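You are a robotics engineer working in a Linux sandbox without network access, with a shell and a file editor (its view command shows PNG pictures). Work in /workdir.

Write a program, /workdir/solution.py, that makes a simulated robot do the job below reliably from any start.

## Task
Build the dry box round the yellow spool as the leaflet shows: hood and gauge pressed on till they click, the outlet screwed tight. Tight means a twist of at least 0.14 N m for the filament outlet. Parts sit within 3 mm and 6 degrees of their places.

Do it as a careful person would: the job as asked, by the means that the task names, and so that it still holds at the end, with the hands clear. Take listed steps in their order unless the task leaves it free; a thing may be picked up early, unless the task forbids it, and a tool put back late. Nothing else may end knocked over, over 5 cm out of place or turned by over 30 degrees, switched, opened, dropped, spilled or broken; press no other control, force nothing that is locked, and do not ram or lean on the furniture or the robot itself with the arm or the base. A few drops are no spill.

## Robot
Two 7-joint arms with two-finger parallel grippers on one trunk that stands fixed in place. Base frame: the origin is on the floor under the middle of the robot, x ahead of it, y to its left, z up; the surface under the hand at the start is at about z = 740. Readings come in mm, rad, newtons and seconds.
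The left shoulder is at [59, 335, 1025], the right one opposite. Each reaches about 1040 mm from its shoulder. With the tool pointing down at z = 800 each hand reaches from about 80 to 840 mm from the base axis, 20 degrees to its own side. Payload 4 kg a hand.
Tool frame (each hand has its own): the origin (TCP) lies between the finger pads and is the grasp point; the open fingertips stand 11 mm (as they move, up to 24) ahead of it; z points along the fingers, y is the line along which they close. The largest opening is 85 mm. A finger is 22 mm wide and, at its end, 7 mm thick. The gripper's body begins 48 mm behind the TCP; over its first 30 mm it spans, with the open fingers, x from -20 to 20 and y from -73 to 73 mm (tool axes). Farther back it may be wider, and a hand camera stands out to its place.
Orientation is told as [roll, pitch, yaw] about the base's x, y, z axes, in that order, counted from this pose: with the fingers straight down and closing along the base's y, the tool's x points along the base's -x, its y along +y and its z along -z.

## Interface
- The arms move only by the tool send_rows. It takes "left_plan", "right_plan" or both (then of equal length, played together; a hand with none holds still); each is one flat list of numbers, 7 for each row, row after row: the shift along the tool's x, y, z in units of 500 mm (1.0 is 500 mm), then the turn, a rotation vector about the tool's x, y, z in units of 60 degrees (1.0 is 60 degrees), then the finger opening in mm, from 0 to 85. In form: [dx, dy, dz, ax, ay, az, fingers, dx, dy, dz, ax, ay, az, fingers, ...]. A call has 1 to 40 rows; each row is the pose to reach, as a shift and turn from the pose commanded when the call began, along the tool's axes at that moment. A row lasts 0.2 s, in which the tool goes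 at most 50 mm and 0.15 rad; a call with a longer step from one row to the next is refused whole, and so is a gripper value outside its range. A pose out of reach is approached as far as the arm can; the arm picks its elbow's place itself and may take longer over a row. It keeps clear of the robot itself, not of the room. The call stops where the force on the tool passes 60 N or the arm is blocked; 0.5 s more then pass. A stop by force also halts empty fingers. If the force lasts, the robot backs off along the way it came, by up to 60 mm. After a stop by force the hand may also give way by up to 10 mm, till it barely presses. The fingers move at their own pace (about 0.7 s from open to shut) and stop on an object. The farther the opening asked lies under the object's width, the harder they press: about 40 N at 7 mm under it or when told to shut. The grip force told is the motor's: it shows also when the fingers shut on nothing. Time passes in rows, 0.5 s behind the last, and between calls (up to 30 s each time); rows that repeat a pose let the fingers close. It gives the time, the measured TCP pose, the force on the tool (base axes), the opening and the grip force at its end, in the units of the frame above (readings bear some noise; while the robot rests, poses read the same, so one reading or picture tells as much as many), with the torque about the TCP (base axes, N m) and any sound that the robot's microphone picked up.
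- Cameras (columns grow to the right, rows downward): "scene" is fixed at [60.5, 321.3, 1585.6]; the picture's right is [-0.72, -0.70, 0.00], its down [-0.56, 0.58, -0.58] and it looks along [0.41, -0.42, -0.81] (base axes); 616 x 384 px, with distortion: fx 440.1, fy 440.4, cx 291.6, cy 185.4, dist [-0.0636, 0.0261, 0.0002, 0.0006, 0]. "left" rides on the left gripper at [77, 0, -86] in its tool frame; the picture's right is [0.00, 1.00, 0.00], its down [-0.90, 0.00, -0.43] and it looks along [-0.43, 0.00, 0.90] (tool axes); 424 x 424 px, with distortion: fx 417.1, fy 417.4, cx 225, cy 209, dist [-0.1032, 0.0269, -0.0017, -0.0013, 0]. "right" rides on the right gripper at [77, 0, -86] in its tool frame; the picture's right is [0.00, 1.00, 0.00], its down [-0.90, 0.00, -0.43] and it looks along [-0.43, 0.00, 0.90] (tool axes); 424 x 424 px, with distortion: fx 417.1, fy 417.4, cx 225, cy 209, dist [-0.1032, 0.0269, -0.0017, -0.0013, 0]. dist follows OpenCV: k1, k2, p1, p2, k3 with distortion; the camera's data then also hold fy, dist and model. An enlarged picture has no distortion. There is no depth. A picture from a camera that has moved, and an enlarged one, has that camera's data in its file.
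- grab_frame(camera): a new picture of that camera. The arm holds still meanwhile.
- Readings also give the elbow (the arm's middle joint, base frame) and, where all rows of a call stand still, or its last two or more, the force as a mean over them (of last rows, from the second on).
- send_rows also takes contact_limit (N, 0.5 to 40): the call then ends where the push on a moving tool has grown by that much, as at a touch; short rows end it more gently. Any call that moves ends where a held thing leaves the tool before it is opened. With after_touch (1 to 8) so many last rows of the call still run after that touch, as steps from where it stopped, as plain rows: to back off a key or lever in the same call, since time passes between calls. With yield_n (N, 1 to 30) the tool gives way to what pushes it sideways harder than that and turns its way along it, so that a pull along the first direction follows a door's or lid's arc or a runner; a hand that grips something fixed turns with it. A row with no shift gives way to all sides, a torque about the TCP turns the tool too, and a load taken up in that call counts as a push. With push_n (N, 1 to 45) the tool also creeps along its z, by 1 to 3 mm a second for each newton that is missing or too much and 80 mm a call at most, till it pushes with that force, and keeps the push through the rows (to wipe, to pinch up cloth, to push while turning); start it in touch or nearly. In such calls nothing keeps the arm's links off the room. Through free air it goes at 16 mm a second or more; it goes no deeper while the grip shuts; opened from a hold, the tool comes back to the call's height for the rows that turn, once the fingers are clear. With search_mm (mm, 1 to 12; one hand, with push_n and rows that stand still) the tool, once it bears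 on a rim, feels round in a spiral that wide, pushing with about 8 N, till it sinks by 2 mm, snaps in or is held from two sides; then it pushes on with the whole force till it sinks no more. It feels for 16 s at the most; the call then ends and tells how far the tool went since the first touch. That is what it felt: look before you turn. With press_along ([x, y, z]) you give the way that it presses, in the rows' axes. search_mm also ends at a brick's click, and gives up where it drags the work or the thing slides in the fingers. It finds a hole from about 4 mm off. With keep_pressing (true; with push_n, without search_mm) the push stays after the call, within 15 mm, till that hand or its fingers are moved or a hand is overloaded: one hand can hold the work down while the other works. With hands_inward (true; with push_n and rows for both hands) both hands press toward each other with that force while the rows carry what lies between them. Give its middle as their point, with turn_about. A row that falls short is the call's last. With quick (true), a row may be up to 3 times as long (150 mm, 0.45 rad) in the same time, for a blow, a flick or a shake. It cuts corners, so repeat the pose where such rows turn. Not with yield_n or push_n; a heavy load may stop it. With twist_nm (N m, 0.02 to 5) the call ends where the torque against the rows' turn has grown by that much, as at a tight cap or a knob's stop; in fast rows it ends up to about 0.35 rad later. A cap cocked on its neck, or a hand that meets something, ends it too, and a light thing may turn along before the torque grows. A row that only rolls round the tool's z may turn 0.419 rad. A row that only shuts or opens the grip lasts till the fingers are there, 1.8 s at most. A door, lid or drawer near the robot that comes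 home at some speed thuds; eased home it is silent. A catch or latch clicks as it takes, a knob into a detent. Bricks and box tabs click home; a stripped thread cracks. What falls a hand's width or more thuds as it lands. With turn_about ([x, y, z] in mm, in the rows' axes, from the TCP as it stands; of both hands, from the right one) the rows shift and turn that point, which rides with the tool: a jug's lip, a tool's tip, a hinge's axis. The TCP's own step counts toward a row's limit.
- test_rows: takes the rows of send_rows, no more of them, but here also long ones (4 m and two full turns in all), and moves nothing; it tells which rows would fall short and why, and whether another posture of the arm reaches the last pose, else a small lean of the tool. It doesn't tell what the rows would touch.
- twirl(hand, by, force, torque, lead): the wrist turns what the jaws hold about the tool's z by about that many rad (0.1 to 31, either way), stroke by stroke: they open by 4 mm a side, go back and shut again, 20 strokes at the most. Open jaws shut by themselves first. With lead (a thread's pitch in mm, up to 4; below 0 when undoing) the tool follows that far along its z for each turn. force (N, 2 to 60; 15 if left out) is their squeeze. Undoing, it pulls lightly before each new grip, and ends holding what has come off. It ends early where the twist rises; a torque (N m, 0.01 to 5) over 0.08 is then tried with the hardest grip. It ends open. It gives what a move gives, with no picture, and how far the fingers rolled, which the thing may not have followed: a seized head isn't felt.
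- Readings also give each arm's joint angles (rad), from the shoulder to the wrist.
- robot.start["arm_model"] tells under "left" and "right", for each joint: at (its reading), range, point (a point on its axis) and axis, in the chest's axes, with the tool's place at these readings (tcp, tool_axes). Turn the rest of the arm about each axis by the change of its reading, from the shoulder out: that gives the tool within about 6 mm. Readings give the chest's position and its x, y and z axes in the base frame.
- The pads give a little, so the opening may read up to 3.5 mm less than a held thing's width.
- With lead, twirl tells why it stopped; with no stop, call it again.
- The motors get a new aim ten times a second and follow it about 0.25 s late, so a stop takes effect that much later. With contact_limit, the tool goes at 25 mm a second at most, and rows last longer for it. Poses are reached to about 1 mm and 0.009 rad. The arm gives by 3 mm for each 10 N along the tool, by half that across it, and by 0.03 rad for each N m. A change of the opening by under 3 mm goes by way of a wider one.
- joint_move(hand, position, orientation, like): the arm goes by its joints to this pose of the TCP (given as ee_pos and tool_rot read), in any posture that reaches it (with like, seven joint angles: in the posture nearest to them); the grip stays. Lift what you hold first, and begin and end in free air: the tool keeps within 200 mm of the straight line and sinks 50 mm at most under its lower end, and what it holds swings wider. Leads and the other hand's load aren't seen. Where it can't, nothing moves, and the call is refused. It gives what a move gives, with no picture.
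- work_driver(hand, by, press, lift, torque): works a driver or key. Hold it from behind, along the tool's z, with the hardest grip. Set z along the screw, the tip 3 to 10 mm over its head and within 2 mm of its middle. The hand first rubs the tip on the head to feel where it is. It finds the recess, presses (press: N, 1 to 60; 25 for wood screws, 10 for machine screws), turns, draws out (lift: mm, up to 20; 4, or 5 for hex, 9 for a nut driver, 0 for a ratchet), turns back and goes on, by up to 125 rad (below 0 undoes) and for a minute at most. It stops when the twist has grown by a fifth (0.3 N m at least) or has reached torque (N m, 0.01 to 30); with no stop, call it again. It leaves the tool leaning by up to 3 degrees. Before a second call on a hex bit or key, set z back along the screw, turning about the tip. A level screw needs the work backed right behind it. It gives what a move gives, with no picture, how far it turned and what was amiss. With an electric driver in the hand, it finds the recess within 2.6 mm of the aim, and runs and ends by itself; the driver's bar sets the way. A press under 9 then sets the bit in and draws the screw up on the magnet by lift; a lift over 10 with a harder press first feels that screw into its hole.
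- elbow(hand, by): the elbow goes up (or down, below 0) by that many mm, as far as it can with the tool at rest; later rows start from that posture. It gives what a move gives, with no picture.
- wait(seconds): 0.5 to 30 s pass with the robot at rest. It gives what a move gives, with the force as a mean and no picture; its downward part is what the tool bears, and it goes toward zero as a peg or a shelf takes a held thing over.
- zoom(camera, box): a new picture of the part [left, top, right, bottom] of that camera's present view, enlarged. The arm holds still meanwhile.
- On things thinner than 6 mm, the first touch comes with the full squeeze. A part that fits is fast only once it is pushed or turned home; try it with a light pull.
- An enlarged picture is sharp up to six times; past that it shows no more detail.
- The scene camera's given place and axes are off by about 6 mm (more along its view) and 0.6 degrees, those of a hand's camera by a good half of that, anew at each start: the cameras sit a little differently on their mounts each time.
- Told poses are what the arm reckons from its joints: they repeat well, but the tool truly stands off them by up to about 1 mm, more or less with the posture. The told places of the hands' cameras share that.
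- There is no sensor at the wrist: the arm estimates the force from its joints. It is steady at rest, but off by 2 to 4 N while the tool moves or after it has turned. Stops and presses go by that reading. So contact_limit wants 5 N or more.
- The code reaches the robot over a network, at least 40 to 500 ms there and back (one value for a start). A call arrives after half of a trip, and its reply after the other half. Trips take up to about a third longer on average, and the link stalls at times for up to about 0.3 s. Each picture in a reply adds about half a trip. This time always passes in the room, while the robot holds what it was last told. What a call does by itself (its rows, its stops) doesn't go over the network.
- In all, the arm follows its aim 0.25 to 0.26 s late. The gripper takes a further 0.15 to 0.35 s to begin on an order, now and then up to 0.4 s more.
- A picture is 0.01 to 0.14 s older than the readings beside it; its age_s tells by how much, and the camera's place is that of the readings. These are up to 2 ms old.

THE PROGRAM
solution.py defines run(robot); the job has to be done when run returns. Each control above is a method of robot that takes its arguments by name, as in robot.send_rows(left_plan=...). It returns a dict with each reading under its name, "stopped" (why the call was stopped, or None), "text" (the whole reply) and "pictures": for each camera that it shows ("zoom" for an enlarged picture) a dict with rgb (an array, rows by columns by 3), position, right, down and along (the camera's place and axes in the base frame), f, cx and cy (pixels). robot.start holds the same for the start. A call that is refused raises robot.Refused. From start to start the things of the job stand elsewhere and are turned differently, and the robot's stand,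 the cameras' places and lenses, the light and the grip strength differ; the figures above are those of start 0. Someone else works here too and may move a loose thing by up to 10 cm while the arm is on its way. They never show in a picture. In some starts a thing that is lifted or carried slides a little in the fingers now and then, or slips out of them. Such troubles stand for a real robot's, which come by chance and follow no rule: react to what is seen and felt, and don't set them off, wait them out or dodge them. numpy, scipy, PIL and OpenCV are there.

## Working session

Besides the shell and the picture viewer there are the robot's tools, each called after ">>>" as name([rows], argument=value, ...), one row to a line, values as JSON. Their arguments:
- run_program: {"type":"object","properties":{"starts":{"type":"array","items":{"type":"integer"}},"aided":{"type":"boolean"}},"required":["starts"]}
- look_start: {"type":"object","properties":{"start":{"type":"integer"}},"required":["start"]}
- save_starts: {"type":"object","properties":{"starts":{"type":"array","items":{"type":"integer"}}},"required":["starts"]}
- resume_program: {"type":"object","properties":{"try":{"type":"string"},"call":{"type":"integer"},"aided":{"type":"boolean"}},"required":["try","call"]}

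Start 0 reads:
time: 0.0
left_ee_pos: [506.4, 195.2, 1012.6]
left_tool_rot: [0.0, 0.0, 0.0]
left_contact_force: [0.0, 0.0, 0.0]
left_wrist_torque: [0.0, 0.0, 0.0]
left_gripper_width: 85.2
left_gripper_force: 0.0
left_joint angles: [-0.11, 0.48, -0.63, 1.44, 0.284, 1.316, 2.602]
left_elbow: [248.9, 357.1, 1400.2]
right_ee_pos: [530.3, -334.7, 1013.3]
right_tool_rot: [0.0, -0.002, 0.0]
right_contact_force: [0.0, 0.0, 0.0]
right_wrist_torque: [0.0, 0.0, 0.0]
right_gripper_width: 85.2
right_gripper_force: 0.1
right_joint angles: [-0.653, 0.682, -1.189, 1.417, 0.632, 1.456, 2.618]
right_elbow: [262.0, -495.8, 1354.9]
chest position: [-0.2, -0.1, 1024.8]
chest axes: [[1.0, 0.0004, 0.0], [-0.0004, 1.0, 0.0], [0.0, 0.0, 1.0]]
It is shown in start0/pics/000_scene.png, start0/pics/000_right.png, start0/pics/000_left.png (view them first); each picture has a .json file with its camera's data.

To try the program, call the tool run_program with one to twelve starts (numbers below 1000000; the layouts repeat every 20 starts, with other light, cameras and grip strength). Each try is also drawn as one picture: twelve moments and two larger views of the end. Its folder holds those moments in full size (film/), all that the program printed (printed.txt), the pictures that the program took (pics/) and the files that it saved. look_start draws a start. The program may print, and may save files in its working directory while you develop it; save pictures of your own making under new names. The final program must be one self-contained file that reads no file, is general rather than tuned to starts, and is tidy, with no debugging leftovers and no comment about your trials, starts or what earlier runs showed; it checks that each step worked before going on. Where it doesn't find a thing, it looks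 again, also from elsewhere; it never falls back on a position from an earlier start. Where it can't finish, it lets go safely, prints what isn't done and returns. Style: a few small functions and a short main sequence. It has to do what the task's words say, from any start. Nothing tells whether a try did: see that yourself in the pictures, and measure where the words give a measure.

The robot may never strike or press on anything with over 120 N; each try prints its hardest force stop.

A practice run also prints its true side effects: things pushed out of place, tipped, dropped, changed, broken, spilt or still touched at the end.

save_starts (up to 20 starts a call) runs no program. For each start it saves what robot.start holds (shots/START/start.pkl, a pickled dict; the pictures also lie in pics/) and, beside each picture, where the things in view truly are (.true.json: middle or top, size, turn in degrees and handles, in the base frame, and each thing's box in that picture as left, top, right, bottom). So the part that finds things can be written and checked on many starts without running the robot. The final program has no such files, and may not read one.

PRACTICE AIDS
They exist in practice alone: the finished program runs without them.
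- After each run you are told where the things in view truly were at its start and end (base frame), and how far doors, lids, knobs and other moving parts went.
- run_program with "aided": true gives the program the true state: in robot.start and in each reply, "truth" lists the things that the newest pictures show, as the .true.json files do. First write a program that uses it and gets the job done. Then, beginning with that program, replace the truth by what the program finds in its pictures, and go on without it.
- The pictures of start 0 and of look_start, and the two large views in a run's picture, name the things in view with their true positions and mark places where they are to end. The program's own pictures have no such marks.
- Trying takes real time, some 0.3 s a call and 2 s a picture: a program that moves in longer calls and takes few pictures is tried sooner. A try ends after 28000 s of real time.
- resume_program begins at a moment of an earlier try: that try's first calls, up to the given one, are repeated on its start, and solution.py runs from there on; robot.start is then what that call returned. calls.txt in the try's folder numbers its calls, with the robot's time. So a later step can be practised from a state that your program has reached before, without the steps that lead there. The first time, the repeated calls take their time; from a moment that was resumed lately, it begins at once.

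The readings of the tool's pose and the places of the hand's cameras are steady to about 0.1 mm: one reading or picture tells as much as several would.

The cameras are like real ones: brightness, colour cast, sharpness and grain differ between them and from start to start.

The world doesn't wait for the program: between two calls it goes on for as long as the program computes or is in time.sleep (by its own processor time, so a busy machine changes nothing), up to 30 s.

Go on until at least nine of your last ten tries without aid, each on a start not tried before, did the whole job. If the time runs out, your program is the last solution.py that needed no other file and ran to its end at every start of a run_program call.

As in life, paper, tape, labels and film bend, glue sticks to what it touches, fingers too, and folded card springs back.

```bash
cd /workdir; ls -laR . | head -50; cat start0/pics/*.json; nproc; free -g; python3 -V; python3 -c "import cv2, scipy, numpy; print(cv2.__version__, scipy.__version__, numpy.__version__)"
```

```text
.:
total 16
drwxr-xr-x  4 agent agent 4096 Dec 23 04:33 .
drwxr-xr-x 22 root  root  4096 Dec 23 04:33 ..
drwxr-xr-x  2 agent agent 4096 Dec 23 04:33 pics
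drwxr-xr-x  3 agent agent 4096 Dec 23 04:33 start0

./pics:
total 8
drwxr-xr-x 2 agent agent 4096 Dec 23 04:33 .
drwxr-xr-x 4 agent agent 4096 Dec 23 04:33 ..

./start0:
total 12
drwxr-xr-x 3 agent agent 4096 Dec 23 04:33 .
drwxr-xr-x 4 agent agent 4096 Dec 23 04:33 ..
drwxr-xr-x 2 agent agent 4096 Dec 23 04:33 pics

./start0/pics:
total 840
drwxr-xr-x 2 agent agent   4096 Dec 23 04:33 .
drwxr-xr-x 3 agent agent   4096 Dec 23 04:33 ..
-rw-r--r-- 1 agent agent    273 Jan  1  1970 000_left.json
-rw-r--r-- 1 agent agent 266345 Jan  1  1970 000_left.png
-rw-r--r-- 1 agent agent    274 Jan  1  1970 000_right.json
-rw-r--r-- 1 agent agent 192951 Jan  1  1970 000_right.png
-rw-r--r-- 1 agent agent    274 Jan  1  1970 000_scene.json
-rw-r--r-- 1 agent agent 371883 Jan  1  1970 000_scene.png
{"position": [429.9, 195.1, 1100.0], "right": [0.0013, 1.0, 0.0009], "down": [0.9026, -0.0015, 0.4304], "along": [0.4304, 0.0002, -0.9026], "f": 417.1, "cx": 225.0, "cy": 209.0, "fy": 417.4, "dist": [-0.1032, 0.0269, -0.0017, -0.0013, 0], "model": "radial", "age_s": 0.049}{"position": [454.1, -333.2, 1100.5], "right": [0.0009, 1.0, 0.0021], "down": [0.9016, -0.0017, 0.4325], "along": [0.4325, 0.0015, -0.9016], "f": 417.1, "cx": 225.0, "cy": 209.0, "fy": 417.4, "dist": [-0.1032, 0.0269, -0.0017, -0.0013, 0], "model": "radial", "age_s": 0.025}{"position": [60.5, 321.3, 1585.6], "right": [-0.7188, -0.6952, 0.0], "down": [-0.5643, 0.5835, -0.5841], "along": [0.4061, -0.4199, -0.8117], "f": 440.1, "cx": 291.6, "cy": 185.4, "fy": 440.4, "dist": [-0.0636, 0.0261, 0.0002, 0.0006, 0], "model": "radial", "age_s": 0.053}2
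               total        used        free      shared  buff/cache   available
Mem:               3           0           3           0           0           3
Swap:              0           0           0
Python 3.13.15
4.12.0 1.16.1 2.3.5
```

View /workdir/start0/pics/000_scene.png

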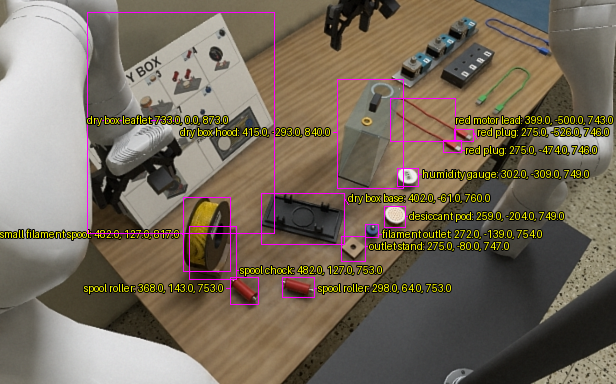

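View /workdir/start0/pics/000_right.png

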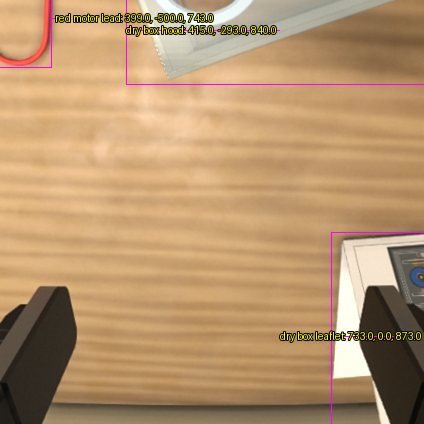

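View /workdir/start0/pics/000_left.png

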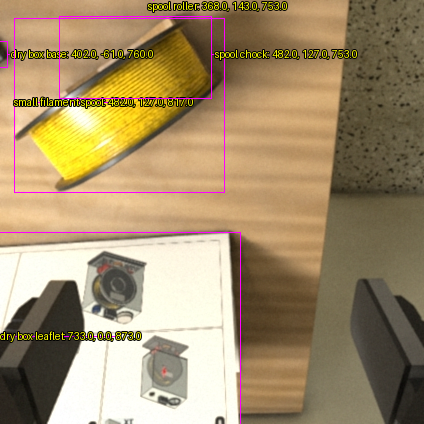

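>>> save_starts(starts=[0,1,2,3,4,5,6,7,8,9,10,11,12,13,14,15,16,17,18,19])

```text
shots/0: start.pkl, pics/000_scene.true.json, pics/000_right.true.json, pics/000_left.true.json
shots/1: start.pkl, pics/000_scene.true.json, pics/000_right.true.json, pics/000_left.true.json
shots/2: start.pkl, pics/000_scene.true.json, pics/000_right.true.json, pics/000_left.true.json
shots/3: start.pkl, pics/000_scene.true.json, pics/000_right.true.json, pics/000_left.true.json
shots/4: start.pkl, pics/000_scene.true.json, pics/000_right.true.json, pics/000_left.true.json
shots/5: start.pkl, pics/000_scene.true.json, pics/000_right.true.json, pics/000_left.true.json
shots/6: start.pkl, pics/000_scene.true.json, pics/000_right.true.json, pics/000_left.true.json
shots/7: start.pkl, pics/000_scene.true.json, pics/000_right.true.json, pics/000_left.true.json
shots/8: start.pkl, pics/000_scene.true.json, pics/000_right.true.json, pics/000_left.true.json
shots/9: start.pkl, pics/000_scene.true.json, pics/000_right.true.json, pics/000_left.true.json
shots/10: start.pkl, pics/000_scene.true.json, pics/000_right.true.json, pics/000_left.true.json
shots/11: start.pkl, pics/000_scene.true.json, pics/000_right.true.json, pics/000_left.true.json
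shots/12: start.pkl, pics/000_scene.true.json, pics/000_right.true.json, pics/000_left.true.json
shots/13: start.pkl, pics/000_scene.true.json, pics/000_right.true.json, pics/000_left.true.json
shots/14: start.pkl, pics/000_scene.true.json, pics/000_right.true.json, pics/000_left.true.json
shots/15: start.pkl, pics/000_scene.true.json, pics/000_right.true.json, pics/000_left.true.json
shots/16: start.pkl, pics/000_scene.true.json, pics/000_right.true.json, pics/000_left.true.json
shots/17: start.pkl, pics/000_scene.true.json, pics/000_right.true.json, pics/000_left.true.json
shots/18: start.pkl, pics/000_scene.true.json, pics/000_right.true.json, pics/000_left.true.json
shots/19: start.pkl, pics/000_scene.true.json, pics/000_right.true.json, pics/000_left.true.json
```

```bash
cd /workdir; ls shots shots/0 shots/0/pics; cat shots/0/pics/*scene*.true.json; python3 -c "
import pickle
d=pickle.load(open('shots/0/start.pkl','rb'))
for k,v in d.items():
    if k=='pictures':
        for c,p in v.items(): print(c,{a:(b if a!='rgb' else b.shape) for a,b in p.items()})
    else: print(k,':',v)
"
```

```text
shots:
0
1
10
11
12
13
14
15
16
17
18
19
2
3
4
5
6
7
8
9

shots/0:
pics
start.pkl

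shots/0/pics:
000_left.json
000_left.png
000_left.true.json
000_right.json
000_right.png
000_right.true.json
000_scene.json
000_scene.png
000_scene.true.json
{"time_s": 0.0, "things": [{"name": "dry box base", "centre": [402.0, -61.0, 760.0], "size": [168.0, 84.0, 40.0], "yaw": 29.0, "tilt": 0, "foot_top_z": [740.0, 780.0], "box": [261, 193, 344, 244]}, {"name": "spool roller", "centre": [298.0, 64.0, 753.0], "size": [26.0, 26.0, 64.0], "yaw": -63.0, "tilt": 90, "foot_top_z": [737.0, 768.0], "box": [282, 277, 314, 297]}, {"name": "spool roller", "centre": [368.0, 143.0, 753.0], "size": [26.0, 26.0, 64.0], "yaw": -86.0, "tilt": 90, "foot_top_z": [737.0, 768.0], "box": [230, 277, 258, 304]}, {"name": "desiccant pod", "centre": [259.0, -204.0, 749.0], "size": [44.0, 44.0, 18.0], "yaw": -137.0, "tilt": 0, "foot_top_z": [740.0, 758.0], "box": [384, 206, 405, 227]}, {"name": "small filament spool", "centre": [482.0, 127.0, 817.0], "size": [140.0, 140.0, 44.0], "yaw": -59.0, "tilt": 90, "foot_top_z": [747.0, 887.0], "box": [183, 197, 230, 271]}, {"name": "dry box hood", "centre": [415.0, -293.0, 840.0], "size": [161.0, 77.0, 200.0], "yaw": 109.0, "tilt": 0, "foot_top_z": [740.0, 940.0], "box": [337, 79, 403, 188]}, {"name": "humidity gauge", "centre": [302.0, -309.0, 749.0], "size": [45.0, 45.0, 19.0], "yaw": 146.0, "tilt": 0, "foot_top_z": [740.0, 759.0], "box": [397, 168, 418, 186]}, {"name": "filament outlet", "centre": [272.0, -139.0, 754.0], "size": [26.0, 26.0, 28.0], "yaw": -17.0, "tilt": 0, "foot_top_z": [740.0, 768.0], "box": [365, 224, 378, 237]}, {"name": "spool chock", "centre": [482.0, 127.0, 753.0], "size": [112.0, 64.0, 26.0], "yaw": -59.0, "tilt": 0, "foot_top_z": [740.0, 766.0], "box": [189, 226, 236, 279]}, {"name": "red motor lead", "centre": [399.0, -500.0,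 743.0], "corners": [[301.0, -474.0, 746.0], [301.0, -526.0, 746.0], [476.0, -525.0, 742.0], [476.0, -483.0, 742.0]], "top_z": 747.0, "box": [390, 98, 455, 141]}, {"name": "dry box leaflet", "centre": [733.0, 0.0, 873.0], "size": [420.0, 193.0, 265.0], "yaw": -86.0, "tilt": 0, "foot_top_z": [740.0, 1005.0], "box": [87, 12, 274, 233]}, {"name": "red plug", "centre": [275.0, -474.0, 746.0], "size": [15.0, 13.0, 37.0], "yaw": 90.0, "tilt": 90, "foot_top_z": [740.0, 753.0], "box": [443, 140, 461, 152]}, {"name": "red plug", "centre": [275.0, -526.0, 746.0], "size": [15.0, 13.0, 37.0], "yaw": 90.0, "tilt": 90, "foot_top_z": [740.0, 753.0], "box": [454, 129, 473, 141]}, {"name": "outlet stand", "centre": [275.0, -80.0, 747.0], "size": [36.0, 36.0, 14.0], "yaw": -90.0, "tilt": 0, "foot_top_z": [740.0, 754.0], "box": [341, 236, 365, 261]}]}stopped : None
text : time: 0.0
left_ee_pos: [506.4, 195.2, 1012.6]
left_tool_rot: [0.0, 0.0, 0.0]
left_contact_force: [0.0, 0.0, 0.0]
left_wrist_torque: [0.0, 0.0, 0.0]
left_gripper_width: 85.2
left_gripper_force: 0.0
left_joint angles: [-0.11, 0.48, -0.63, 1.44, 0.284, 1.316, 2.602]
left_elbow: [248.9, 357.1, 1400.2]
right_ee_pos: [530.3, -334.7, 1013.3]
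right_tool_rot: [0.0, -0.002, 0.0]
right_contact_force: [0.0, 0.0, 0.0]
right_wrist_torque: [0.0, 0.0, 0.0]
right_gripper_width: 85.2
right_gripper_force: 0.1
right_joint angles: [-0.653, 0.682, -1.189, 1.417, 0.632, 1.456, 2.618]
right_elbow: [262.0, -495.8, 1354.9]
chest position: [-0.2, -0.1, 1024.8]
chest axes: [[1.0, 0.0004, 0.0], [-0.0004, 1.0, 0.0], [0.0, 0.0, 1.0]]
time : 0.0
left_ee_pos : [506.4, 195.2, 1012.6]
left_tool_rot : [0.0, 0.0, 0.0]
left_contact_force : [0.0, 0.0, 0.0]
left_wrist_torque : [0.0, 0.0, 0.0]
left_gripper_width : 85.2
left_gripper_force : 0.0
left_joint angles : [-0.11, 0.48, -0.63, 1.44, 0.284, 1.316, 2.602]
left_elbow : [248.9, 357.1, 1400.2]
right_ee_pos : [530.3, -334.7, 1013.3]
right_tool_rot : [0.0, -0.002, 0.0]
right_contact_force : [0.0, 0.0, 0.0]
right_wrist_torque : [0.0, 0.0, 0.0]
right_gripper_width : 85.2
right_gripper_force : 0.1
right_joint angles : [-0.653, 0.682, -1.189, 1.417, 0.632, 1.456, 2.618]
right_elbow : [262.0, -495.8, 1354.9]
chest position : [-0.2, -0.1, 1024.8]
chest axes : [[1.0, 0.0004, 0.0], [-0.0004, 1.0, 0.0], [0.0, 0.0, 1.0]]
scene {'position': array([  60.5,  321.3, 1585.6]), 'right': array([-0.7188, -0.6952,  0.    ]), 'down': array([-0.5643,  0.5835, -0.5841]), 'along': array([ 0.4061, -0.4199, -0.8117]), 'f': 440.1, 'cx': 291.6, 'cy': 185.4, 'fy': 440.4, 'dist': array([-0.0636,  0.0261,  0.0002,  0.0006,  0.    ]), 'model': 'radial', 'age_s': 0.053, 'rgb': (384, 616, 3)}
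right {'position': array([ 454.1, -333.2, 1100.5]), 'right': array([9.0e-04, 1.0e+00, 2.1e-03]), 'down': array([ 0.9016, -0.0017,  0.4325]), 'along': array([ 0.4325,  0.0015, -0.9016]), 'f': 417.1, 'cx': 225.0, 'cy': 209.0, 'fy': 417.4, 'dist': array([-0.1032,  0.0269, -0.0017, -0.0013,  0.    ]), 'model': 'radial', 'age_s': 0.025, 'rgb': (424, 424, 3)}
left {'position': array([ 429.9,  195.1, 1100. ]), 'right': array([1.3e-03, 1.0e+00, 9.0e-04]), 'down': array([ 0.9026, -0.0015,  0.4304]), 'along': array([ 4.304e-01,  2.000e-04, -9.026e-01]), 'f': 417.1, 'cx': 225.0, 'cy': 209.0, 'fy': 417.4, 'dist': array([-0.1032,  0.0269, -0.0017, -0.0013,  0.    ]), 'model': 'radial', 'age_s': 0.049, 'rgb': (424, 424, 3)}
arm_model : {'left': {'at': [-0.10926, 0.47909, -0.63059, 1.43955, 0.28414, 1.31511, 2.60263], 'range': [[-3.05433, 3.05433], [-2.19911, 2.19911], [-3.05433, 3.05433], [0.03491, 2.53073], [-3.05433, 3.05433], [-2.04204, 2.04204], [-3.05433, 3.05433]], 'point': [[60.0, 330.0, -128.4], [59.4, 335.3, 0.0], [155.1, 352.3, 186.7], [248.8, 357.3, 375.1], [419.0, 248.3, 324.1], [506.9, 195.5, 297.3], [506.7, 195.2, 129.8]], 'axis': [[0.0, 0.0, -1.0], [-0.109, 0.994, 0.0], [0.4582, 0.0503, 0.8874], [0.4321, 0.8599, -0.2718], [0.83, -0.497, -0.2531], [0.5136, 0.858, -0.0007], [-0.0005, -0.0005, -1.0]], 'slides': [False, False, False, False, False, False, False], 'tcp': [506.6, 195.2, -12.2], 'tool_axes': [[-1.0, 0.0004, 0.0005], [0.0004, 1.0, -0.0005], [-0.0005, -0.0005, -1.0]]}, 'right': {'at': [-0.6531, 0.6833, -1.18944, 1.41703, 0.63111, 1.4556, 2.61834], 'range': [[-3.05433, 3.05433], [-2.19911, 2.19911], [-3.05433, 3.05433], [0.03491, 2.53073], [-3.05433, 3.05433], [-2.04204, 2.04204], [-3.05433, 3.05433]], 'point': [[60.0, -330.0, -128.4], [56.7, -334.3, 0.0], [158.4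, -420.0, 163.2], [261.6, -496.1, 330.0], [438.8, -387.9, 310.2], [529.9, -335.2, 298.1], [530.1, -334.9, 130.7]], 'axis': [[0.0, 0.0, 1.0], [0.6076, 0.7942, 0.0], [-0.5014, 0.3836, -0.7755], [-0.3456, 0.733, 0.586], [-0.8607, -0.4964, 0.1134], [-0.4996, 0.8662, -0.0003], [-0.0016, -0.0006, 1.0]], 'slides': [False, False, False, False, False, False, False], 'tcp': [530.3, -334.9, -11.4], 'tool_axes': [[-1.0, 0.0001, -0.0016], [0.0001, 1.0, 0.0006], [0.0016, 0.0006, -1.0]]}}
```

```bash
cd /workdir; cat > tab.py <<'E'
import json,glob,pickle
names=['dry box base','spool roller','desiccant pod','small filament spool','dry box hood','humidity gauge','filament outlet','outlet stand','dry box leaflet']
for s in range(20):
    t={}
    for c in ['scene','left','right']:
        for th in json.load(open(f'shots/{s}/pics/000_{c}.true.json'))['things']:
            t[(th['name'],tuple(th['centre']))]=th
    d=pickle.load(open(f'shots/{s}/start.pkl','rb'))
    print('==',s,d['left_ee_pos'],d['right_ee_pos'],d['pictures']['scene']['position'],d['chest position'])
    for n in names:
        for k,th in t.items():
            if k[0]==n: print('   ',n,th['centre'],th.get('size'),th.get('yaw'),th.get('tilt'))
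    print('    other:',[ (k[0],k[1]) for k in t if k[0] not in names and k[0]!='spool chock'])
E
python3 tab.py | head -150
python3 -c "
from PIL import Image
for k in range(2):
    W=Image.new('RGB',(616*3,384*4))
    for i in range(10):
        W.paste(Image.open(f'shots/{k*10+i}/pics/000_scene.png'),(616*(i%3),384*(i//3)))
    W.save(f'/tmp/m{k}.png')
"
```

```text
== 0 [506.4, 195.2, 1012.6] [530.3, -334.7, 1013.3] [  60.5  321.3 1585.6] [-0.2, -0.1, 1024.8]
    dry box base [402.0, -61.0, 760.0] [168.0, 84.0, 40.0] 29.0 0
    spool roller [298.0, 64.0, 753.0] [26.0, 26.0, 64.0] -63.0 90
    spool roller [368.0, 143.0, 753.0] [26.0, 26.0, 64.0] -86.0 90
    desiccant pod [259.0, -204.0, 749.0] [44.0, 44.0, 18.0] -137.0 0
    small filament spool [482.0, 127.0, 817.0] [140.0, 140.0, 44.0] -59.0 90
    dry box hood [415.0, -293.0, 840.0] [161.0, 77.0, 200.0] 109.0 0
    humidity gauge [302.0, -309.0, 749.0] [45.0, 45.0, 19.0] 146.0 0
    filament outlet [272.0, -139.0, 754.0] [26.0, 26.0, 28.0] -17.0 0
    outlet stand [275.0, -80.0, 747.0] [36.0, 36.0, 14.0] -90.0 0
    dry box leaflet [733.0, 0.0, 873.0] [420.0, 193.0, 265.0] -86.0 0
    other: [('red motor lead', (399.0, -500.0, 743.0)), ('red plug', (275.0, -474.0, 746.0)), ('red plug', (275.0, -526.0, 746.0))]
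== 1 [471.1, 271.5, 1042.6] [525.4, -138.6, 1017.8] [ 205.8 -722.4 1378.5] [0.0, 0.2, 1024.7]
    dry box base [433.0, -3.0, 760.0] [168.0, 84.0, 40.0] -98.0 0
    spool roller [348.0, 153.0, 753.0] [26.0, 26.0, 64.0] -79.0 90
    spool roller [352.0, 285.0, 753.0] [26.0, 26.0, 64.0] -95.0 90
    desiccant pod [432.0, -282.0, 749.0] [44.0, 44.0, 18.0] -86.0 0
    small filament spool [590.0, 192.0, 817.0] [140.0, 140.0, 44.0] -13.0 90
    dry box hood [551.0, -147.0, 840.0] [161.0, 77.0, 200.0] 93.0 0
    humidity gauge [345.0, -260.0, 749.0] [45.0, 45.0, 19.0] -96.0 0
    filament outlet [335.0, 48.0, 754.0] [26.0, 26.0, 28.0] 71.0 0
    outlet stand [325.0, -30.0, 747.0] [36.0, 36.0, 14.0] -90.0 0
    dry box leaflet [813.0, -94.0, 873.0] [420.0, 193.0, 265.0] -93.0 0
    other: [('red motor lead', (449.0, -450.0, 743.0))]
== 2 [479.3, 257.0, 1070.6] [521.2, -152.2, 990.7] [ 318.5 -957.8 1673.7] [-0.0, -0.0, 1024.7]
    dry box base [519.0, -28.0, 760.0] [168.0, 84.0, 40.0] -93.0 0
    spool roller [365.0, 57.0, 753.0] [26.0, 26.0, 64.0] -106.0 90
    spool roller [524.0, 233.0, 753.0] [26.0, 26.0, 64.0] -63.0 90
    desiccant pod [669.0, -34.0, 749.0] [44.0, 44.0, 18.0] -88.0 0
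    small filament spool [595.0, 139.0, 817.0] [140.0, 140.0, 44.0] -18.0 90
    dry box hood [514.0, -245.0, 840.0] [161.0, 77.0, 200.0] -100.0 0
    humidity gauge [410.0, -263.0, 749.0] [45.0, 45.0, 19.0] -172.0 0
    filament outlet [433.0, -17.0, 754.0] [26.0, 26.0, 28.0] -174.0 0
    outlet stand [375.0, -80.0, 747.0] [36.0, 36.0, 14.0] -90.0 0
    dry box leaflet [844.0, -42.0, 873.0] [420.0, 193.0, 265.0] -83.0 0
    other: [('red motor lead', (499.0, -500.0, 743.0)), ('red plug', (375.0, -474.0, 746.0))]
== 3 [489.3, 235.8, 1050.0] [516.4, -169.7, 996.5] [ 272.6 1249.1 1916.9] [0.2, -0.0, 1024.8]
    dry box base [605.0, -83.0, 760.0] [168.0, 84.0, 40.0] -78.0 0
    spool roller [357.0, 205.0, 753.0] [26.0, 26.0, 64.0] -128.0 90
    spool roller [454.0, 196.0, 753.0] [26.0, 26.0, 64.0] -100.0 90
    desiccant pod [501.0, 112.0, 749.0] [44.0, 44.0, 18.0] 90.0 0
    small filament spool [554.0, 290.0, 817.0] [140.0, 140.0, 44.0] -6.0 90
    dry box hood [484.0, -151.0, 840.0] [161.0, 77.0, 200.0] 87.0 0
    humidity gauge [363.0, -163.0, 749.0] [45.0, 45.0, 19.0] -130.0 0
    filament outlet [439.0, 316.0, 754.0] [26.0, 26.0, 28.0] -119.0 0
    outlet stand [375.0, 20.0, 747.0] [36.0, 36.0, 14.0] -90.0 0
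    dry box leaflet [828.0, -30.0, 873.0] [420.0, 193.0, 265.0] -101.0 0
    other: [('red motor lead', (499.0, -400.0, 743.0)), ('red plug', (375.0, -374.0, 746.0)), ('red plug', (375.0, -426.0, 746.0))]
== 4 [476.6, 261.0, 1058.9] [445.7, -113.6, 1037.9] [ 166.1 -770.9 1346.5] [0.1, 0.0, 1024.7]
    dry box base [551.0, 27.0, 760.0] [168.0, 84.0, 40.0] 165.0 0
    spool roller [342.0, 73.0, 753.0] [26.0, 26.0, 64.0] -122.0 90
    spool roller [320.0, 165.0, 753.0] [26.0, 26.0, 64.0] -93.0 90
    desiccant pod [377.0, -250.0, 749.0] [44.0, 44.0, 18.0] 117.0 0
    small filament spool [486.0, 197.0, 817.0] [140.0, 140.0, 44.0] -11.0 90
    dry box hood [539.0, -293.0, 840.0] [161.0, 77.0, 200.0] -48.0 0
    humidity gauge [308.0, -108.0, 749.0] [45.0, 45.0, 19.0] 142.0 0
    filament outlet [421.0, -102.0, 754.0] [26.0, 26.0, 28.0] -47.0 0
    outlet stand [325.0, -30.0, 747.0] [36.0, 36.0, 14.0] -90.0 0
    dry box leaflet [808.0, -9.0, 873.0] [420.0, 193.0, 265.0] -94.0 0
    other: [('red motor lead', (449.0, -450.0, 743.0))]
== 5 [475.8, 263.4, 1086.5] [513.7, -177.9, 1033.7] [ 289.7 -925.1 1126. ] [0.0, -0.0, 1024.5]
    dry box base [588.0, -30.0, 760.0] [168.0, 84.0, 40.0] 81.0 0
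    spool roller [355.0, 73.0, 753.0] [26.0, 26.0, 64.0] -125.0 90
    spool roller [469.0, 128.0, 753.0] [26.0, 26.0, 64.0] -65.0 90
    desiccant pod [451.0, 36.0, 749.0] [44.0, 44.0, 18.0] -152.0 0
    small filament spool [578.0, 247.0, 817.0] [140.0, 140.0, 44.0] -30.0 90
    dry box hood [640.0, -320.0, 840.0] [161.0, 77.0, 200.0] 114.0 0
    humidity gauge [362.0, -270.0, 749.0] [45.0, 45.0, 19.0] 61.0 0
    filament outlet [434.0, -300.0, 754.0] [26.0, 26.0, 28.0] 166.0 0
    outlet stand [325.0, -30.0, 747.0] [36.0, 36.0, 14.0] -90.0 0
    dry box leaflet [800.0, 41.0, 873.0] [420.0, 193.0, 265.0] -82.0 0
    other: [('red motor lead', (449.0, -450.0, 743.0)), ('red plug', (325.0, -424.0, 746.0))]
== 6 [537.0, 489.2, 1019.2] [451.2, -87.2, 1054.1] [ 168.9  777.4 1467.3] [0.1, -0.0, 1024.9]
    dry box base [504.0, 13.0, 760.0] [168.0, 84.0, 40.0] -71.0 0
    spool roller [387.0, 232.0, 753.0] [26.0, 26.0, 64.0] -67.0 90
    spool roller [314.0, 307.0, 753.0] [26.0, 26.0, 64.0] -111.0 90
    desiccant pod [379.0, 90.0, 749.0] [44.0, 44.0, 18.0] 29.0 0
    small filament spool [515.0, 300.0, 817.0] [140.0, 140.0, 44.0] -47.0 90
    dry box hood [366.0, -137.0, 840.0] [161.0, 77.0, 200.0] -93.0 0
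    humidity gauge [274.0, -70.0, 749.0] [45.0, 45.0, 19.0] 150.0 0
    filament outlet [453.0, -189.0, 754.0] [26.0, 26.0, 28.0] -57.0 0
    outlet stand [275.0, 20.0, 747.0] [36.0, 36.0, 14.0] -90.0 0
    dry box leaflet [748.0, 134.0, 873.0] [420.0, 193.0, 265.0] -96.0 0
    other: [('red motor lead', (399.0, -400.0, 743.0))]
== 7 [507.8, 417.1, 1017.2] [459.0, -28.9, 984.3] [  47.8 -941.7 1569.8] [-0.2, -0.1, 1024.8]
    dry box base [551.0, 34.0, 760.0] [168.0, 84.0, 40.0] -83.0 0
    spool roller [417.0, 112.0, 753.0] [26.0, 26.0, 64.0] -98.0 90
    spool roller [527.0, 297.0, 753.0] [26.0, 26.0, 64.0] -106.0 90
    desiccant pod [650.0, -162.0, 749.0] [44.0, 44.0, 18.0] -143.0 0
    small filament spool [641.0, 253.0, 817.0] [140.0, 140.0, 44.0] -52.0 90
    dry box hood [608.0, -283.0, 840.0] [161.0, 77.0, 200.0] -150.0 0
    humidity gauge [436.0, 36.0, 749.0] [45.0, 45.0, 19.0] -45.0 0
    filament outlet [673.0, -77.0, 754.0] [26.0, 26.0, 28.0] 126.0 0
    outlet stand [425.0, -30.0, 747.0] [36.0, 36.0, 14.0] -90.0 0
    dry box leaflet [856.0, 10.0, 873.0] [420.0, 193.0, 265.0] -89.0 0
    other: []
== 8 [493.1, 227.7, 994.6] [520.0, -157.7, 988.3] [ 388.9   53.3 1758.4] [0.0, 0.1, 1024.9]
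    dry box base [588.0, 0.0, 760.0] [168.0, 84.0, 40.0] -73.0 0
    spool roller [413.0, 34.0, 753.0] [26.0, 26.0, 64.0] -61.0 90
    spool roller [499.0, 266.0, 753.0] [26.0, 26.0, 64.0] -111.0 90
    desiccant pod [466.0, -138.0, 749.0] [44.0, 44.0, 18.0] 128.0 0
    small filament spool [613.0, 246.0, 817.0] [140.0, 140.0, 44.0] -48.0 90
    dry box hood [637.0, -293.0, 840.0] [161.0, 77.0, 200.0] 16.0 0
    humidity gauge [611.0, -167.0, 749.0] [45.0, 45.0, 19.0] 130.0 0
    filament outlet [717.0, 140.0, 754.0] [26.0, 26.0, 28.0] -129.0 0
    outlet stand [425.0, -30.0, 747.0] [36.0, 36.0, 14.0] -90.0 0
    dry box leaflet [887.0, -10.0, 873.0] [420.0, 193.0, 265.0] -91.0 0
    other: [('red plug', (425.0, -424.0, 746.0)), ('red motor lead', (549.0, -450.0, 743.0)), ('red plug', (425.0, -476.0, 746.0))]
== 9 [470.3, 271.8, 1016.6] [494.0, -227.3, 1045.9] [ 120.3  -42.8 1760.7] [0.0, 0.1, 1024.7]
    dry box base [393.0, -50.0, 760.0] [168.0, 84.0, 40.0] -93.0 0
    spool roller [406.0, 112.0, 753.0] [26.0, 26.0, 64.0] -104.0 90
    spool roller [286.0, 203.0, 753.0] [26.0, 26.0, 64.0] -86.0 90
    desiccant pod [524.0, -39.0, 749.0] [44.0, 44.0, 18.0] 110.0 0
    small filament spool [478.0, 202.0, 817.0] [140.0, 140.0, 44.0] -22.0 90
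    dry box hood [505.0, -314.0, 840.0] [161.0, 77.0, 200.0] 25.0 0
    humidity gauge [303.0, -196.0, 749.0] [45.0, 45.0, 19.0] 102.0 0
    filament outlet [490.0, -127.0, 754.0] [26.0, 26.0, 28.0] -94.0 0
    outlet stand [275.0, -80.0, 747.0] [36.0, 36.0, 14.0] -90.0 0
    dry box leaflet [762.0, 58.0, 873.0] [420.0, 193.0, 265.0] -88.0 0
    other: [('red motor lead', (399.0, -500.0, 743.0)), ('red plug', (275.0, -474.0, 746.0))]
== 10 [445.1, 312.8, 1086.2] [455.8, -63.0, 1012.7] [ 251.   187.5 1752.4] [-0.0, -0.1, 1024.8]
    dry box base [459.0, -66.0, 760.0] [168.0, 84.0, 40.0] 2.0 0
    spool roller [319.0, 151.0, 753.0] [26.0, 26.0, 64.0] -57.0 90
    spool roller [323.0, 243.0, 753.0] [26.0, 26.0, 64.0] -58.0 90
    desiccant pod [305.0, -290.0, 749.0] [44.0, 44.0, 18.0] -68.0 0
    small filament spool [485.0, 208.0, 817.0] [140.0, 140.0, 44.0] -28.0 90
    dry box hood [535.0, -284.0, 840.0] [161.0, 77.0, 200.0] 46.0 0
    humidity gauge [357.0, 34.0, 749.0] [45.0, 45.0, 19.0] -63.0 0
    filament outlet [482.0, 79.0, 754.0] [26.0, 26.0, 28.0] 79.0 0
    outlet stand [275.0, -30.0, 747.0] [36.0, 36.0, 14.0] -90.0 0
    dry box leaflet [768.0, -27.0, 873.0] [420.0, 193.0, 265.0] -92.0 0
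    other: []
== 11 [452.5, 301.7, 1075.6] [375.2, -23.5, 1021.2] [ 213.5  225.7 1751.7] [0.1, 0.1, 1024.7]
    dry box base [542.0, 90.0, 760.0] [168.0, 84.0, 40.0] 140.0 0
    spool roller [312.0, 90.0, 753.0] [26.0, 26.0, 64.0] -106.0 90
    spool roller [318.0, 288.0, 753.0] [26.0, 26.0, 64.0] -122.0 90
    desiccant pod [361.0, -93.0, 749.0] [44.0, 44.0, 18.0] 147.0 0
    small filament spool [483.0, 300.0, 817.0] [140.0, 140.0, 44.0] -34.0 90
    dry box hood [328.0, -242.0, 840.0] [161.0, 77.0, 200.0] 88.0 0
    humidity gauge [557.0, -144.0, 749.0] [45.0, 45.0, 19.0] -168.0 0
    filament outlet [296.0, -55.0, 754.0] [26.0, 26.0, 28.0] -139.0 0
    outlet stand [325.0, 20.0, 747.0] [36.0, 36.0, 14.0] -90.0 0
    other: [('red plug', (325.0, -374.0, 746.0))]
== 12 [437.7, 141.8, 1057.5] [429.3, -165.2, 1081.9] [ 245.2 -599.3 1536.8] [0.1, -0.0, 1024.6]
    dry box base [571.0, -3.0, 760.0] [168.0, 84.0, 40.0] -6.0 0
    spool roller [374.0, -5.0, 753.0] [26.0, 26.0, 64.0] -63.0 90
    spool roller [385.0, 132.0, 753.0] [26.0, 26.0, 64.0] -63.0 90
    desiccant pod [386.0, -188.0, 749.0] [44.0, 44.0, 18.0] 145.0 0
    small filament spool [596.0, 201.0, 817.0] [140.0, 140.0, 44.0] -20.0 90
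    dry box hood [585.0, -231.0, 840.0] [161.0, 77.0, 200.0] -156.0 0Exception ignored on flushing sys.stdout:
BrokenPipeError: [Errno 32] Broken pipe
```

View /tmp/m0.png

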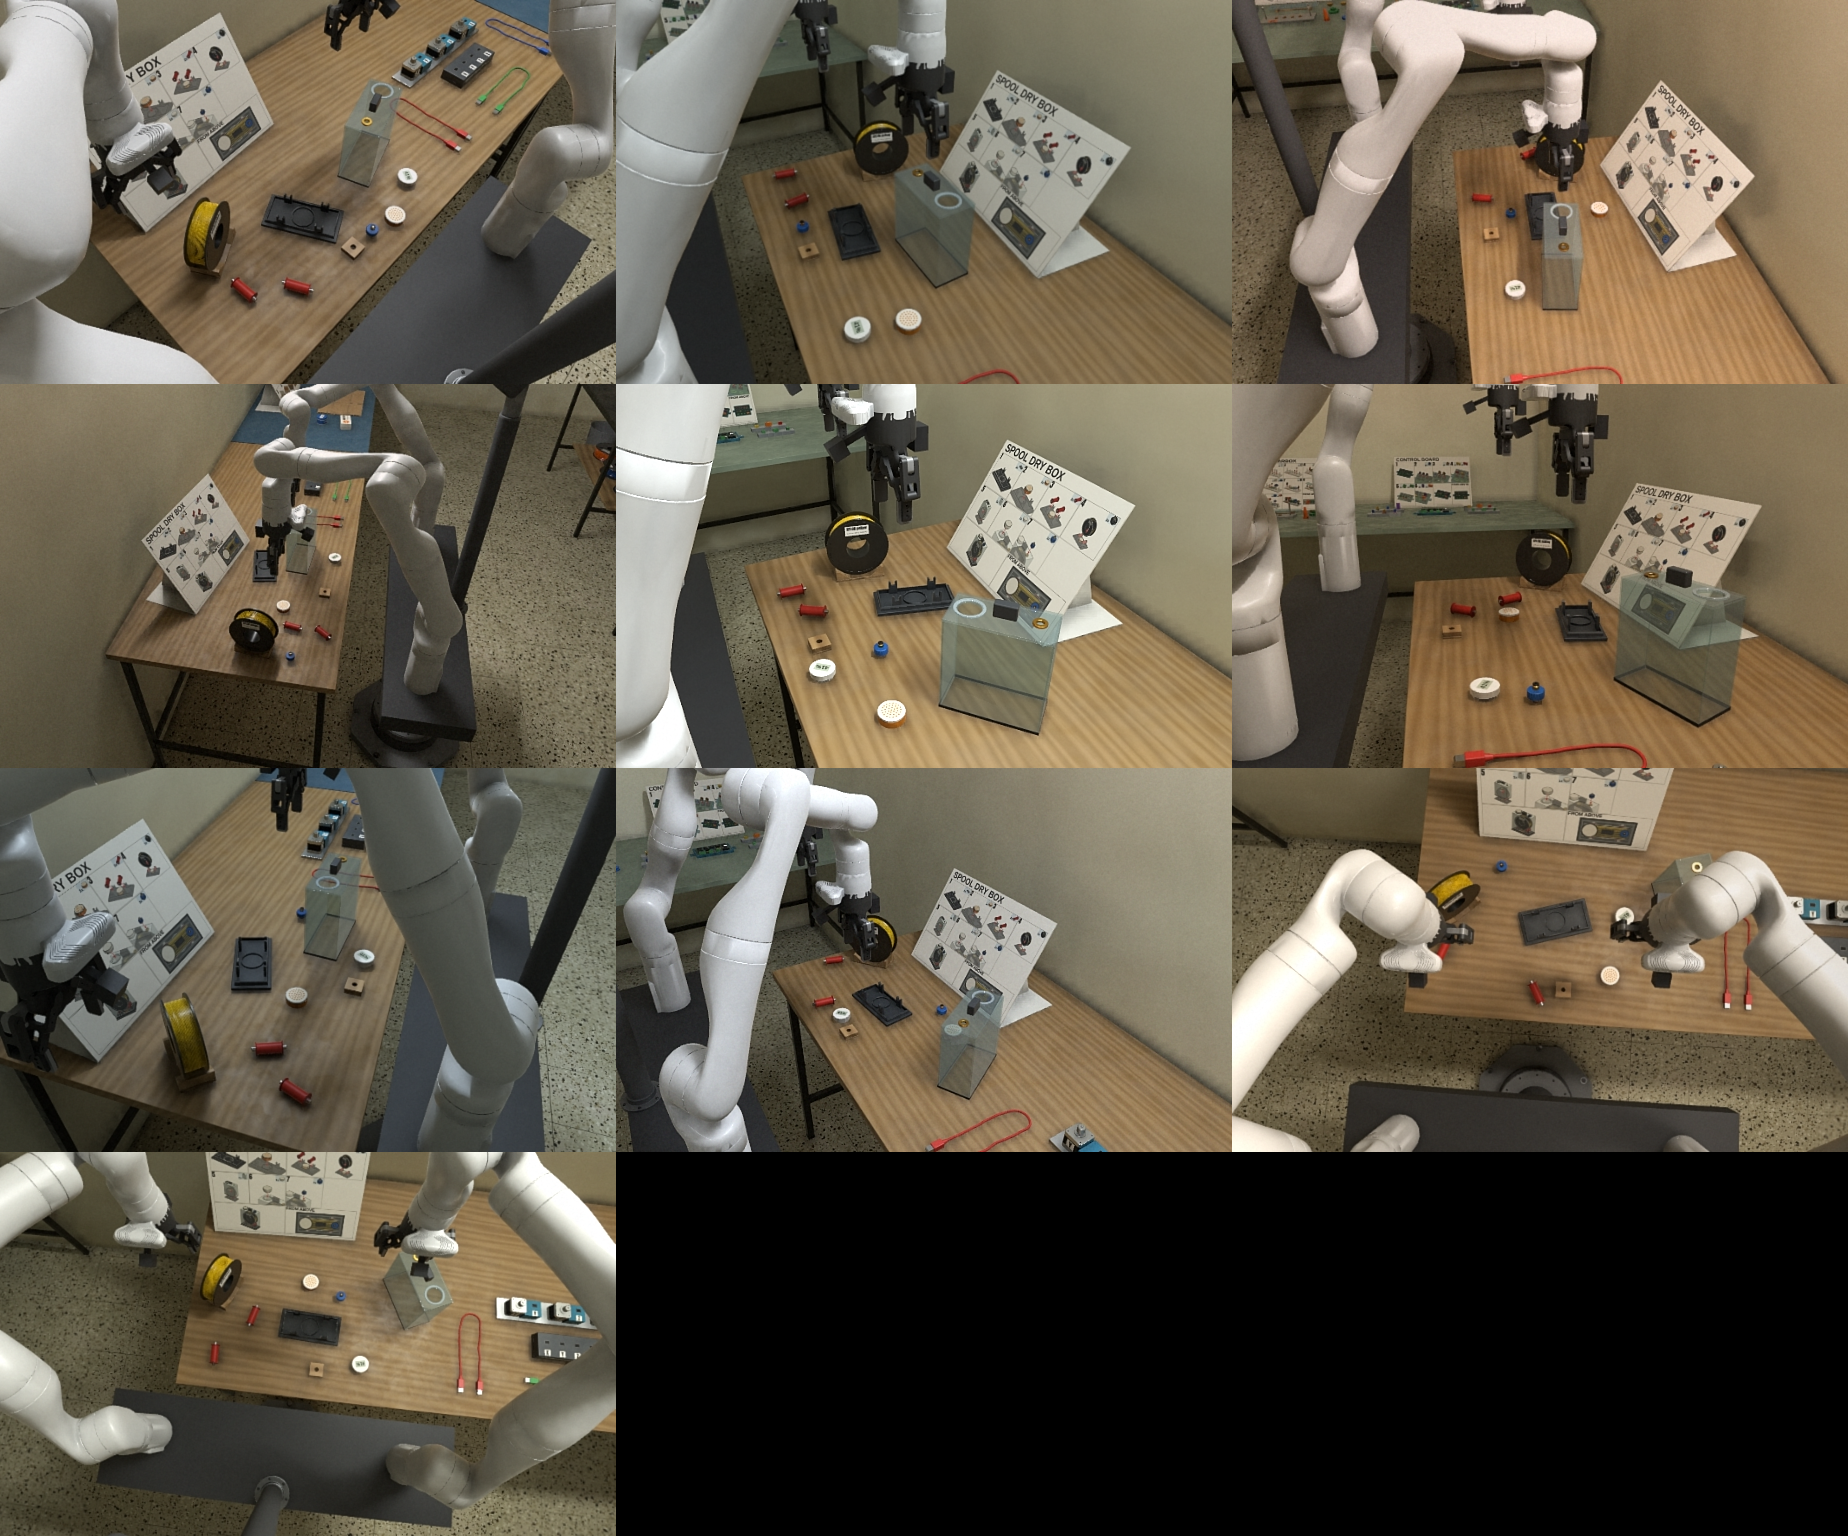

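```bash
cd /workdir; python3 tab.py | tail -92; cat > solution.py <<'E'
import numpy as np
def run(robot):
    for box in ([325,50,525,230],[340,70,430,150],[400,80,490,160],[440,100,530,180],[330,130,420,210],[370,150,460,230],[250,180,350,250],[310,190,460,360],[150,190,290,350],[195,110,285,200]):
        r=robot.zoom(camera='scene',box=box)
        print(box,r['pictures']['zoom']['rgb'].shape, {k:v for k,v in r['pictures']['zoom'].items() if k!='rgb'}, r.get('time'))
    print(r['text'])
    print(r.keys())
    print(robot.start.get('truth'))
E
```

```text
== 12 [437.7, 141.8, 1057.5] [429.3, -165.2, 1081.9] [ 245.2 -599.3 1536.8] [0.1, -0.0, 1024.6]
    dry box base [571.0, -3.0, 760.0] [168.0, 84.0, 40.0] -6.0 0
    spool roller [374.0, -5.0, 753.0] [26.0, 26.0, 64.0] -63.0 90
    spool roller [385.0, 132.0, 753.0] [26.0, 26.0, 64.0] -63.0 90
    desiccant pod [386.0, -188.0, 749.0] [44.0, 44.0, 18.0] 145.0 0
    small filament spool [596.0, 201.0, 817.0] [140.0, 140.0, 44.0] -20.0 90
    dry box hood [585.0, -231.0, 840.0] [161.0, 77.0, 200.0] -156.0 0
    humidity gauge [361.0, -299.0, 749.0] [45.0, 45.0, 19.0] -4.0 0
    filament outlet [530.0, -90.0, 754.0] [26.0, 26.0, 28.0] 154.0 0
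    outlet stand [375.0, -80.0, 747.0] [36.0, 36.0, 14.0] -90.0 0
    other: []
== 13 [494.2, 226.4, 1024.1] [493.4, -227.8, 1056.3] [ 109.7  608.4 1913.6] [0.1, -0.0, 1024.8]
    dry box base [566.0, -167.0, 760.0] [168.0, 84.0, 40.0] 108.0 0
    spool roller [396.0, 124.0, 753.0] [26.0, 26.0, 64.0] -96.0 90
    spool roller [304.0, 148.0, 753.0] [26.0, 26.0, 64.0] -78.0 90
    desiccant pod [423.0, -121.0, 749.0] [44.0, 44.0, 18.0] -57.0 0
    small filament spool [592.0, 144.0, 817.0] [140.0, 140.0, 44.0] -15.0 90
    dry box hood [438.0, -376.0, 840.0] [161.0, 77.0, 200.0] -82.0 0
    humidity gauge [534.0, -1.0, 749.0] [45.0, 45.0, 19.0] 35.0 0
    filament outlet [344.0, 61.0, 754.0] [26.0, 26.0, 28.0] 13.0 0
    outlet stand [325.0, -80.0, 747.0] [36.0, 36.0, 14.0] -90.0 0
    dry box leaflet [805.0, 13.0, 873.0] [420.0, 193.0, 265.0] -97.0 0
    other: [('red motor lead', (449.0, -500.0, 743.0)), ('red plug', (325.0, -474.0, 746.0))]
== 14 [476.5, 407.8, 1076.9] [373.3, -48.3, 1041.4] [  88.5  645.6 1490.2] [-0.0, 0.0, 1024.8]
    dry box base [488.0, 109.0, 760.0] [168.0, 84.0, 40.0] 26.0 0
    spool roller [332.0, 149.0, 753.0] [26.0, 26.0, 64.0] -92.0 90
    spool roller [330.0, 306.0, 753.0] [26.0, 26.0, 64.0] -55.0 90
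    desiccant pod [357.0, -187.0, 749.0] [44.0, 44.0, 18.0] -103.0 0
    small filament spool [469.0, 266.0, 817.0] [140.0, 140.0, 44.0] 1.0 90
    dry box hood [498.0, -174.0, 840.0] [161.0, 77.0, 200.0] 2.0 0
    humidity gauge [559.0, -16.0, 749.0] [45.0, 45.0, 19.0] 48.0 0
    filament outlet [438.0, -290.0, 754.0] [26.0, 26.0, 28.0] -118.0 0
    outlet stand [325.0, 20.0, 747.0] [36.0, 36.0, 14.0] -90.0 0
    other: []
== 15 [469.6, 356.5, 1035.2] [455.2, -64.2, 1075.9] [ 293.6 -609.6 1508.1] [0.2, -0.0, 1024.9]
    dry box base [537.0, 39.0, 760.0] [168.0, 84.0, 40.0] 112.0 0
    spool roller [356.0, 100.0, 753.0] [26.0, 26.0, 64.0] -58.0 90
    spool roller [399.0, 280.0, 753.0] [26.0, 26.0, 64.0] -102.0 90
    desiccant pod [504.0, -132.0, 749.0] [44.0, 44.0, 18.0] -75.0 0
    small filament spool [518.0, 247.0, 817.0] [140.0, 140.0, 44.0] -49.0 90
    dry box hood [619.0, -237.0, 840.0] [161.0, 77.0, 200.0] 18.0 0
    humidity gauge [354.0, -202.0, 749.0] [45.0, 45.0, 19.0] 137.0 0
    filament outlet [574.0, -97.0, 754.0] [26.0, 26.0, 28.0] 65.0 0
    outlet stand [375.0, -30.0, 747.0] [36.0, 36.0, 14.0] -90.0 0
    other: []
== 16 [456.9, 294.9, 1042.3] [505.6, -199.1, 1040.5] [  38.8  400.  1504.1] [-0.1, 0.1, 1024.8]
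    dry box base [419.0, 11.0, 760.0] [168.0, 84.0, 40.0] 94.0 0
    spool roller [308.0, 104.0, 753.0] [26.0, 26.0, 64.0] -61.0 90
    spool roller [375.0, 175.0, 753.0] [26.0, 26.0, 64.0] -92.0 90
    desiccant pod [275.0, -4.0, 749.0] [44.0, 44.0, 18.0] -97.0 0
    small filament spool [544.0, 128.0, 817.0] [140.0, 140.0, 44.0] -53.0 90
    dry box hood [425.0, -327.0, 840.0] [161.0, 77.0, 200.0] -87.0 0
    humidity gauge [367.0, -157.0, 749.0] [45.0, 45.0, 19.0] -109.0 0
    filament outlet [239.0, -166.0, 754.0] [26.0, 26.0, 28.0] 44.0 0
    outlet stand [275.0, -80.0, 747.0] [36.0, 36.0, 14.0] -90.0 0
    dry box leaflet [771.0, -2.0, 873.0] [420.0, 193.0, 265.0] -92.0 0
    other: [('red motor lead', (399.0, -500.0, 743.0))]
== 17 [495.2, 224.3, 982.8] [497.9, -218.1, 1049.7] [ 379.6 -793.6 1361.8] [0.1, -0.1, 1024.7]
    dry box base [666.0, -148.0, 760.0] [168.0, 84.0, 40.0] -92.0 0
    spool roller [388.0, 95.0, 753.0] [26.0, 26.0, 64.0] -97.0 90
    spool roller [355.0, 169.0, 753.0] [26.0, 26.0, 64.0] -108.0 90
    desiccant pod [367.0, -282.0, 749.0] [44.0, 44.0, 18.0] -23.0 0
    small filament spool [520.0, 187.0, 817.0] [140.0, 140.0, 44.0] -5.0 90
    dry box hood [522.0, -278.0, 840.0] [161.0, 77.0, 200.0] -74.0 0
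    humidity gauge [544.0, -98.0, 749.0] [45.0, 45.0, 19.0] -167.0 0
    filament outlet [580.0, 37.0, 754.0] [26.0, 26.0, 28.0] -153.0 0
    outlet stand [375.0, -80.0, 747.0] [36.0, 36.0, 14.0] -90.0 0
    dry box leaflet [856.0, -50.0, 873.0] [420.0, 193.0, 265.0] -85.0 0
    other: []
== 18 [492.3, 231.9, 1049.6] [442.0, -128.2, 1064.0] [  10.   425.4 1519.4] [0.0, -0.1, 1024.8]
    dry box base [469.0, 27.0, 760.0] [168.0, 84.0, 40.0] 112.0 0
    spool roller [341.0, 119.0, 753.0] [26.0, 26.0, 64.0] -91.0 90
    desiccant pod [303.0, 51.0, 749.0] [44.0, 44.0, 18.0] 126.0 0
    small filament spool [539.0, 197.0, 817.0] [140.0, 140.0, 44.0] -31.0 90
    dry box hood [382.0, -320.0, 840.0] [161.0, 77.0, 200.0] -75.0 0
    humidity gauge [353.0, -173.0, 749.0] [45.0, 45.0, 19.0] 137.0 0
    filament outlet [581.0, -30.0, 754.0] [26.0, 26.0, 28.0] -165.0 0
    outlet stand [325.0, -80.0, 747.0] [36.0, 36.0, 14.0] -90.0 0
    dry box leaflet [750.0, -49.0, 873.0] [420.0, 193.0, 265.0] -92.0 0
    other: []
== 19 [476.5, 262.9, 1009.6] [495.1, -223.9, 981.2] [ 212.1   31.4 1741. ] [0.2, 0.0, 1024.8]
    dry box base [560.0, -30.0, 760.0] [168.0, 84.0, 40.0] -77.0 0
    spool roller [269.0, 106.0, 753.0] [26.0, 26.0, 64.0] -86.0 90
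    spool roller [287.0, 222.0, 753.0] [26.0, 26.0, 64.0] -86.0 90
    desiccant pod [267.0, -231.0, 749.0] [44.0, 44.0, 18.0] -83.0 0
    small filament spool [425.0, 141.0, 817.0] [140.0, 140.0, 44.0] -31.0 90
    dry box hood [398.0, -23.0, 840.0] [161.0, 77.0, 200.0] -54.0 0
    humidity gauge [398.0, -263.0, 749.0] [45.0, 45.0, 19.0] -87.0 0
    filament outlet [475.0, -193.0, 754.0] [26.0, 26.0, 28.0] 14.0 0
    outlet stand [275.0, -80.0, 747.0] [36.0, 36.0, 14.0] -90.0 0
    dry box leaflet [741.0, 3.0, 873.0] [420.0, 193.0, 265.0] -88.0 0
    other: [('red motor lead', (399.0, -500.0, 743.0)), ('red plug', (275.0, -474.0, 746.0)), ('red plug', (275.0, -526.0, 746.0))]
```

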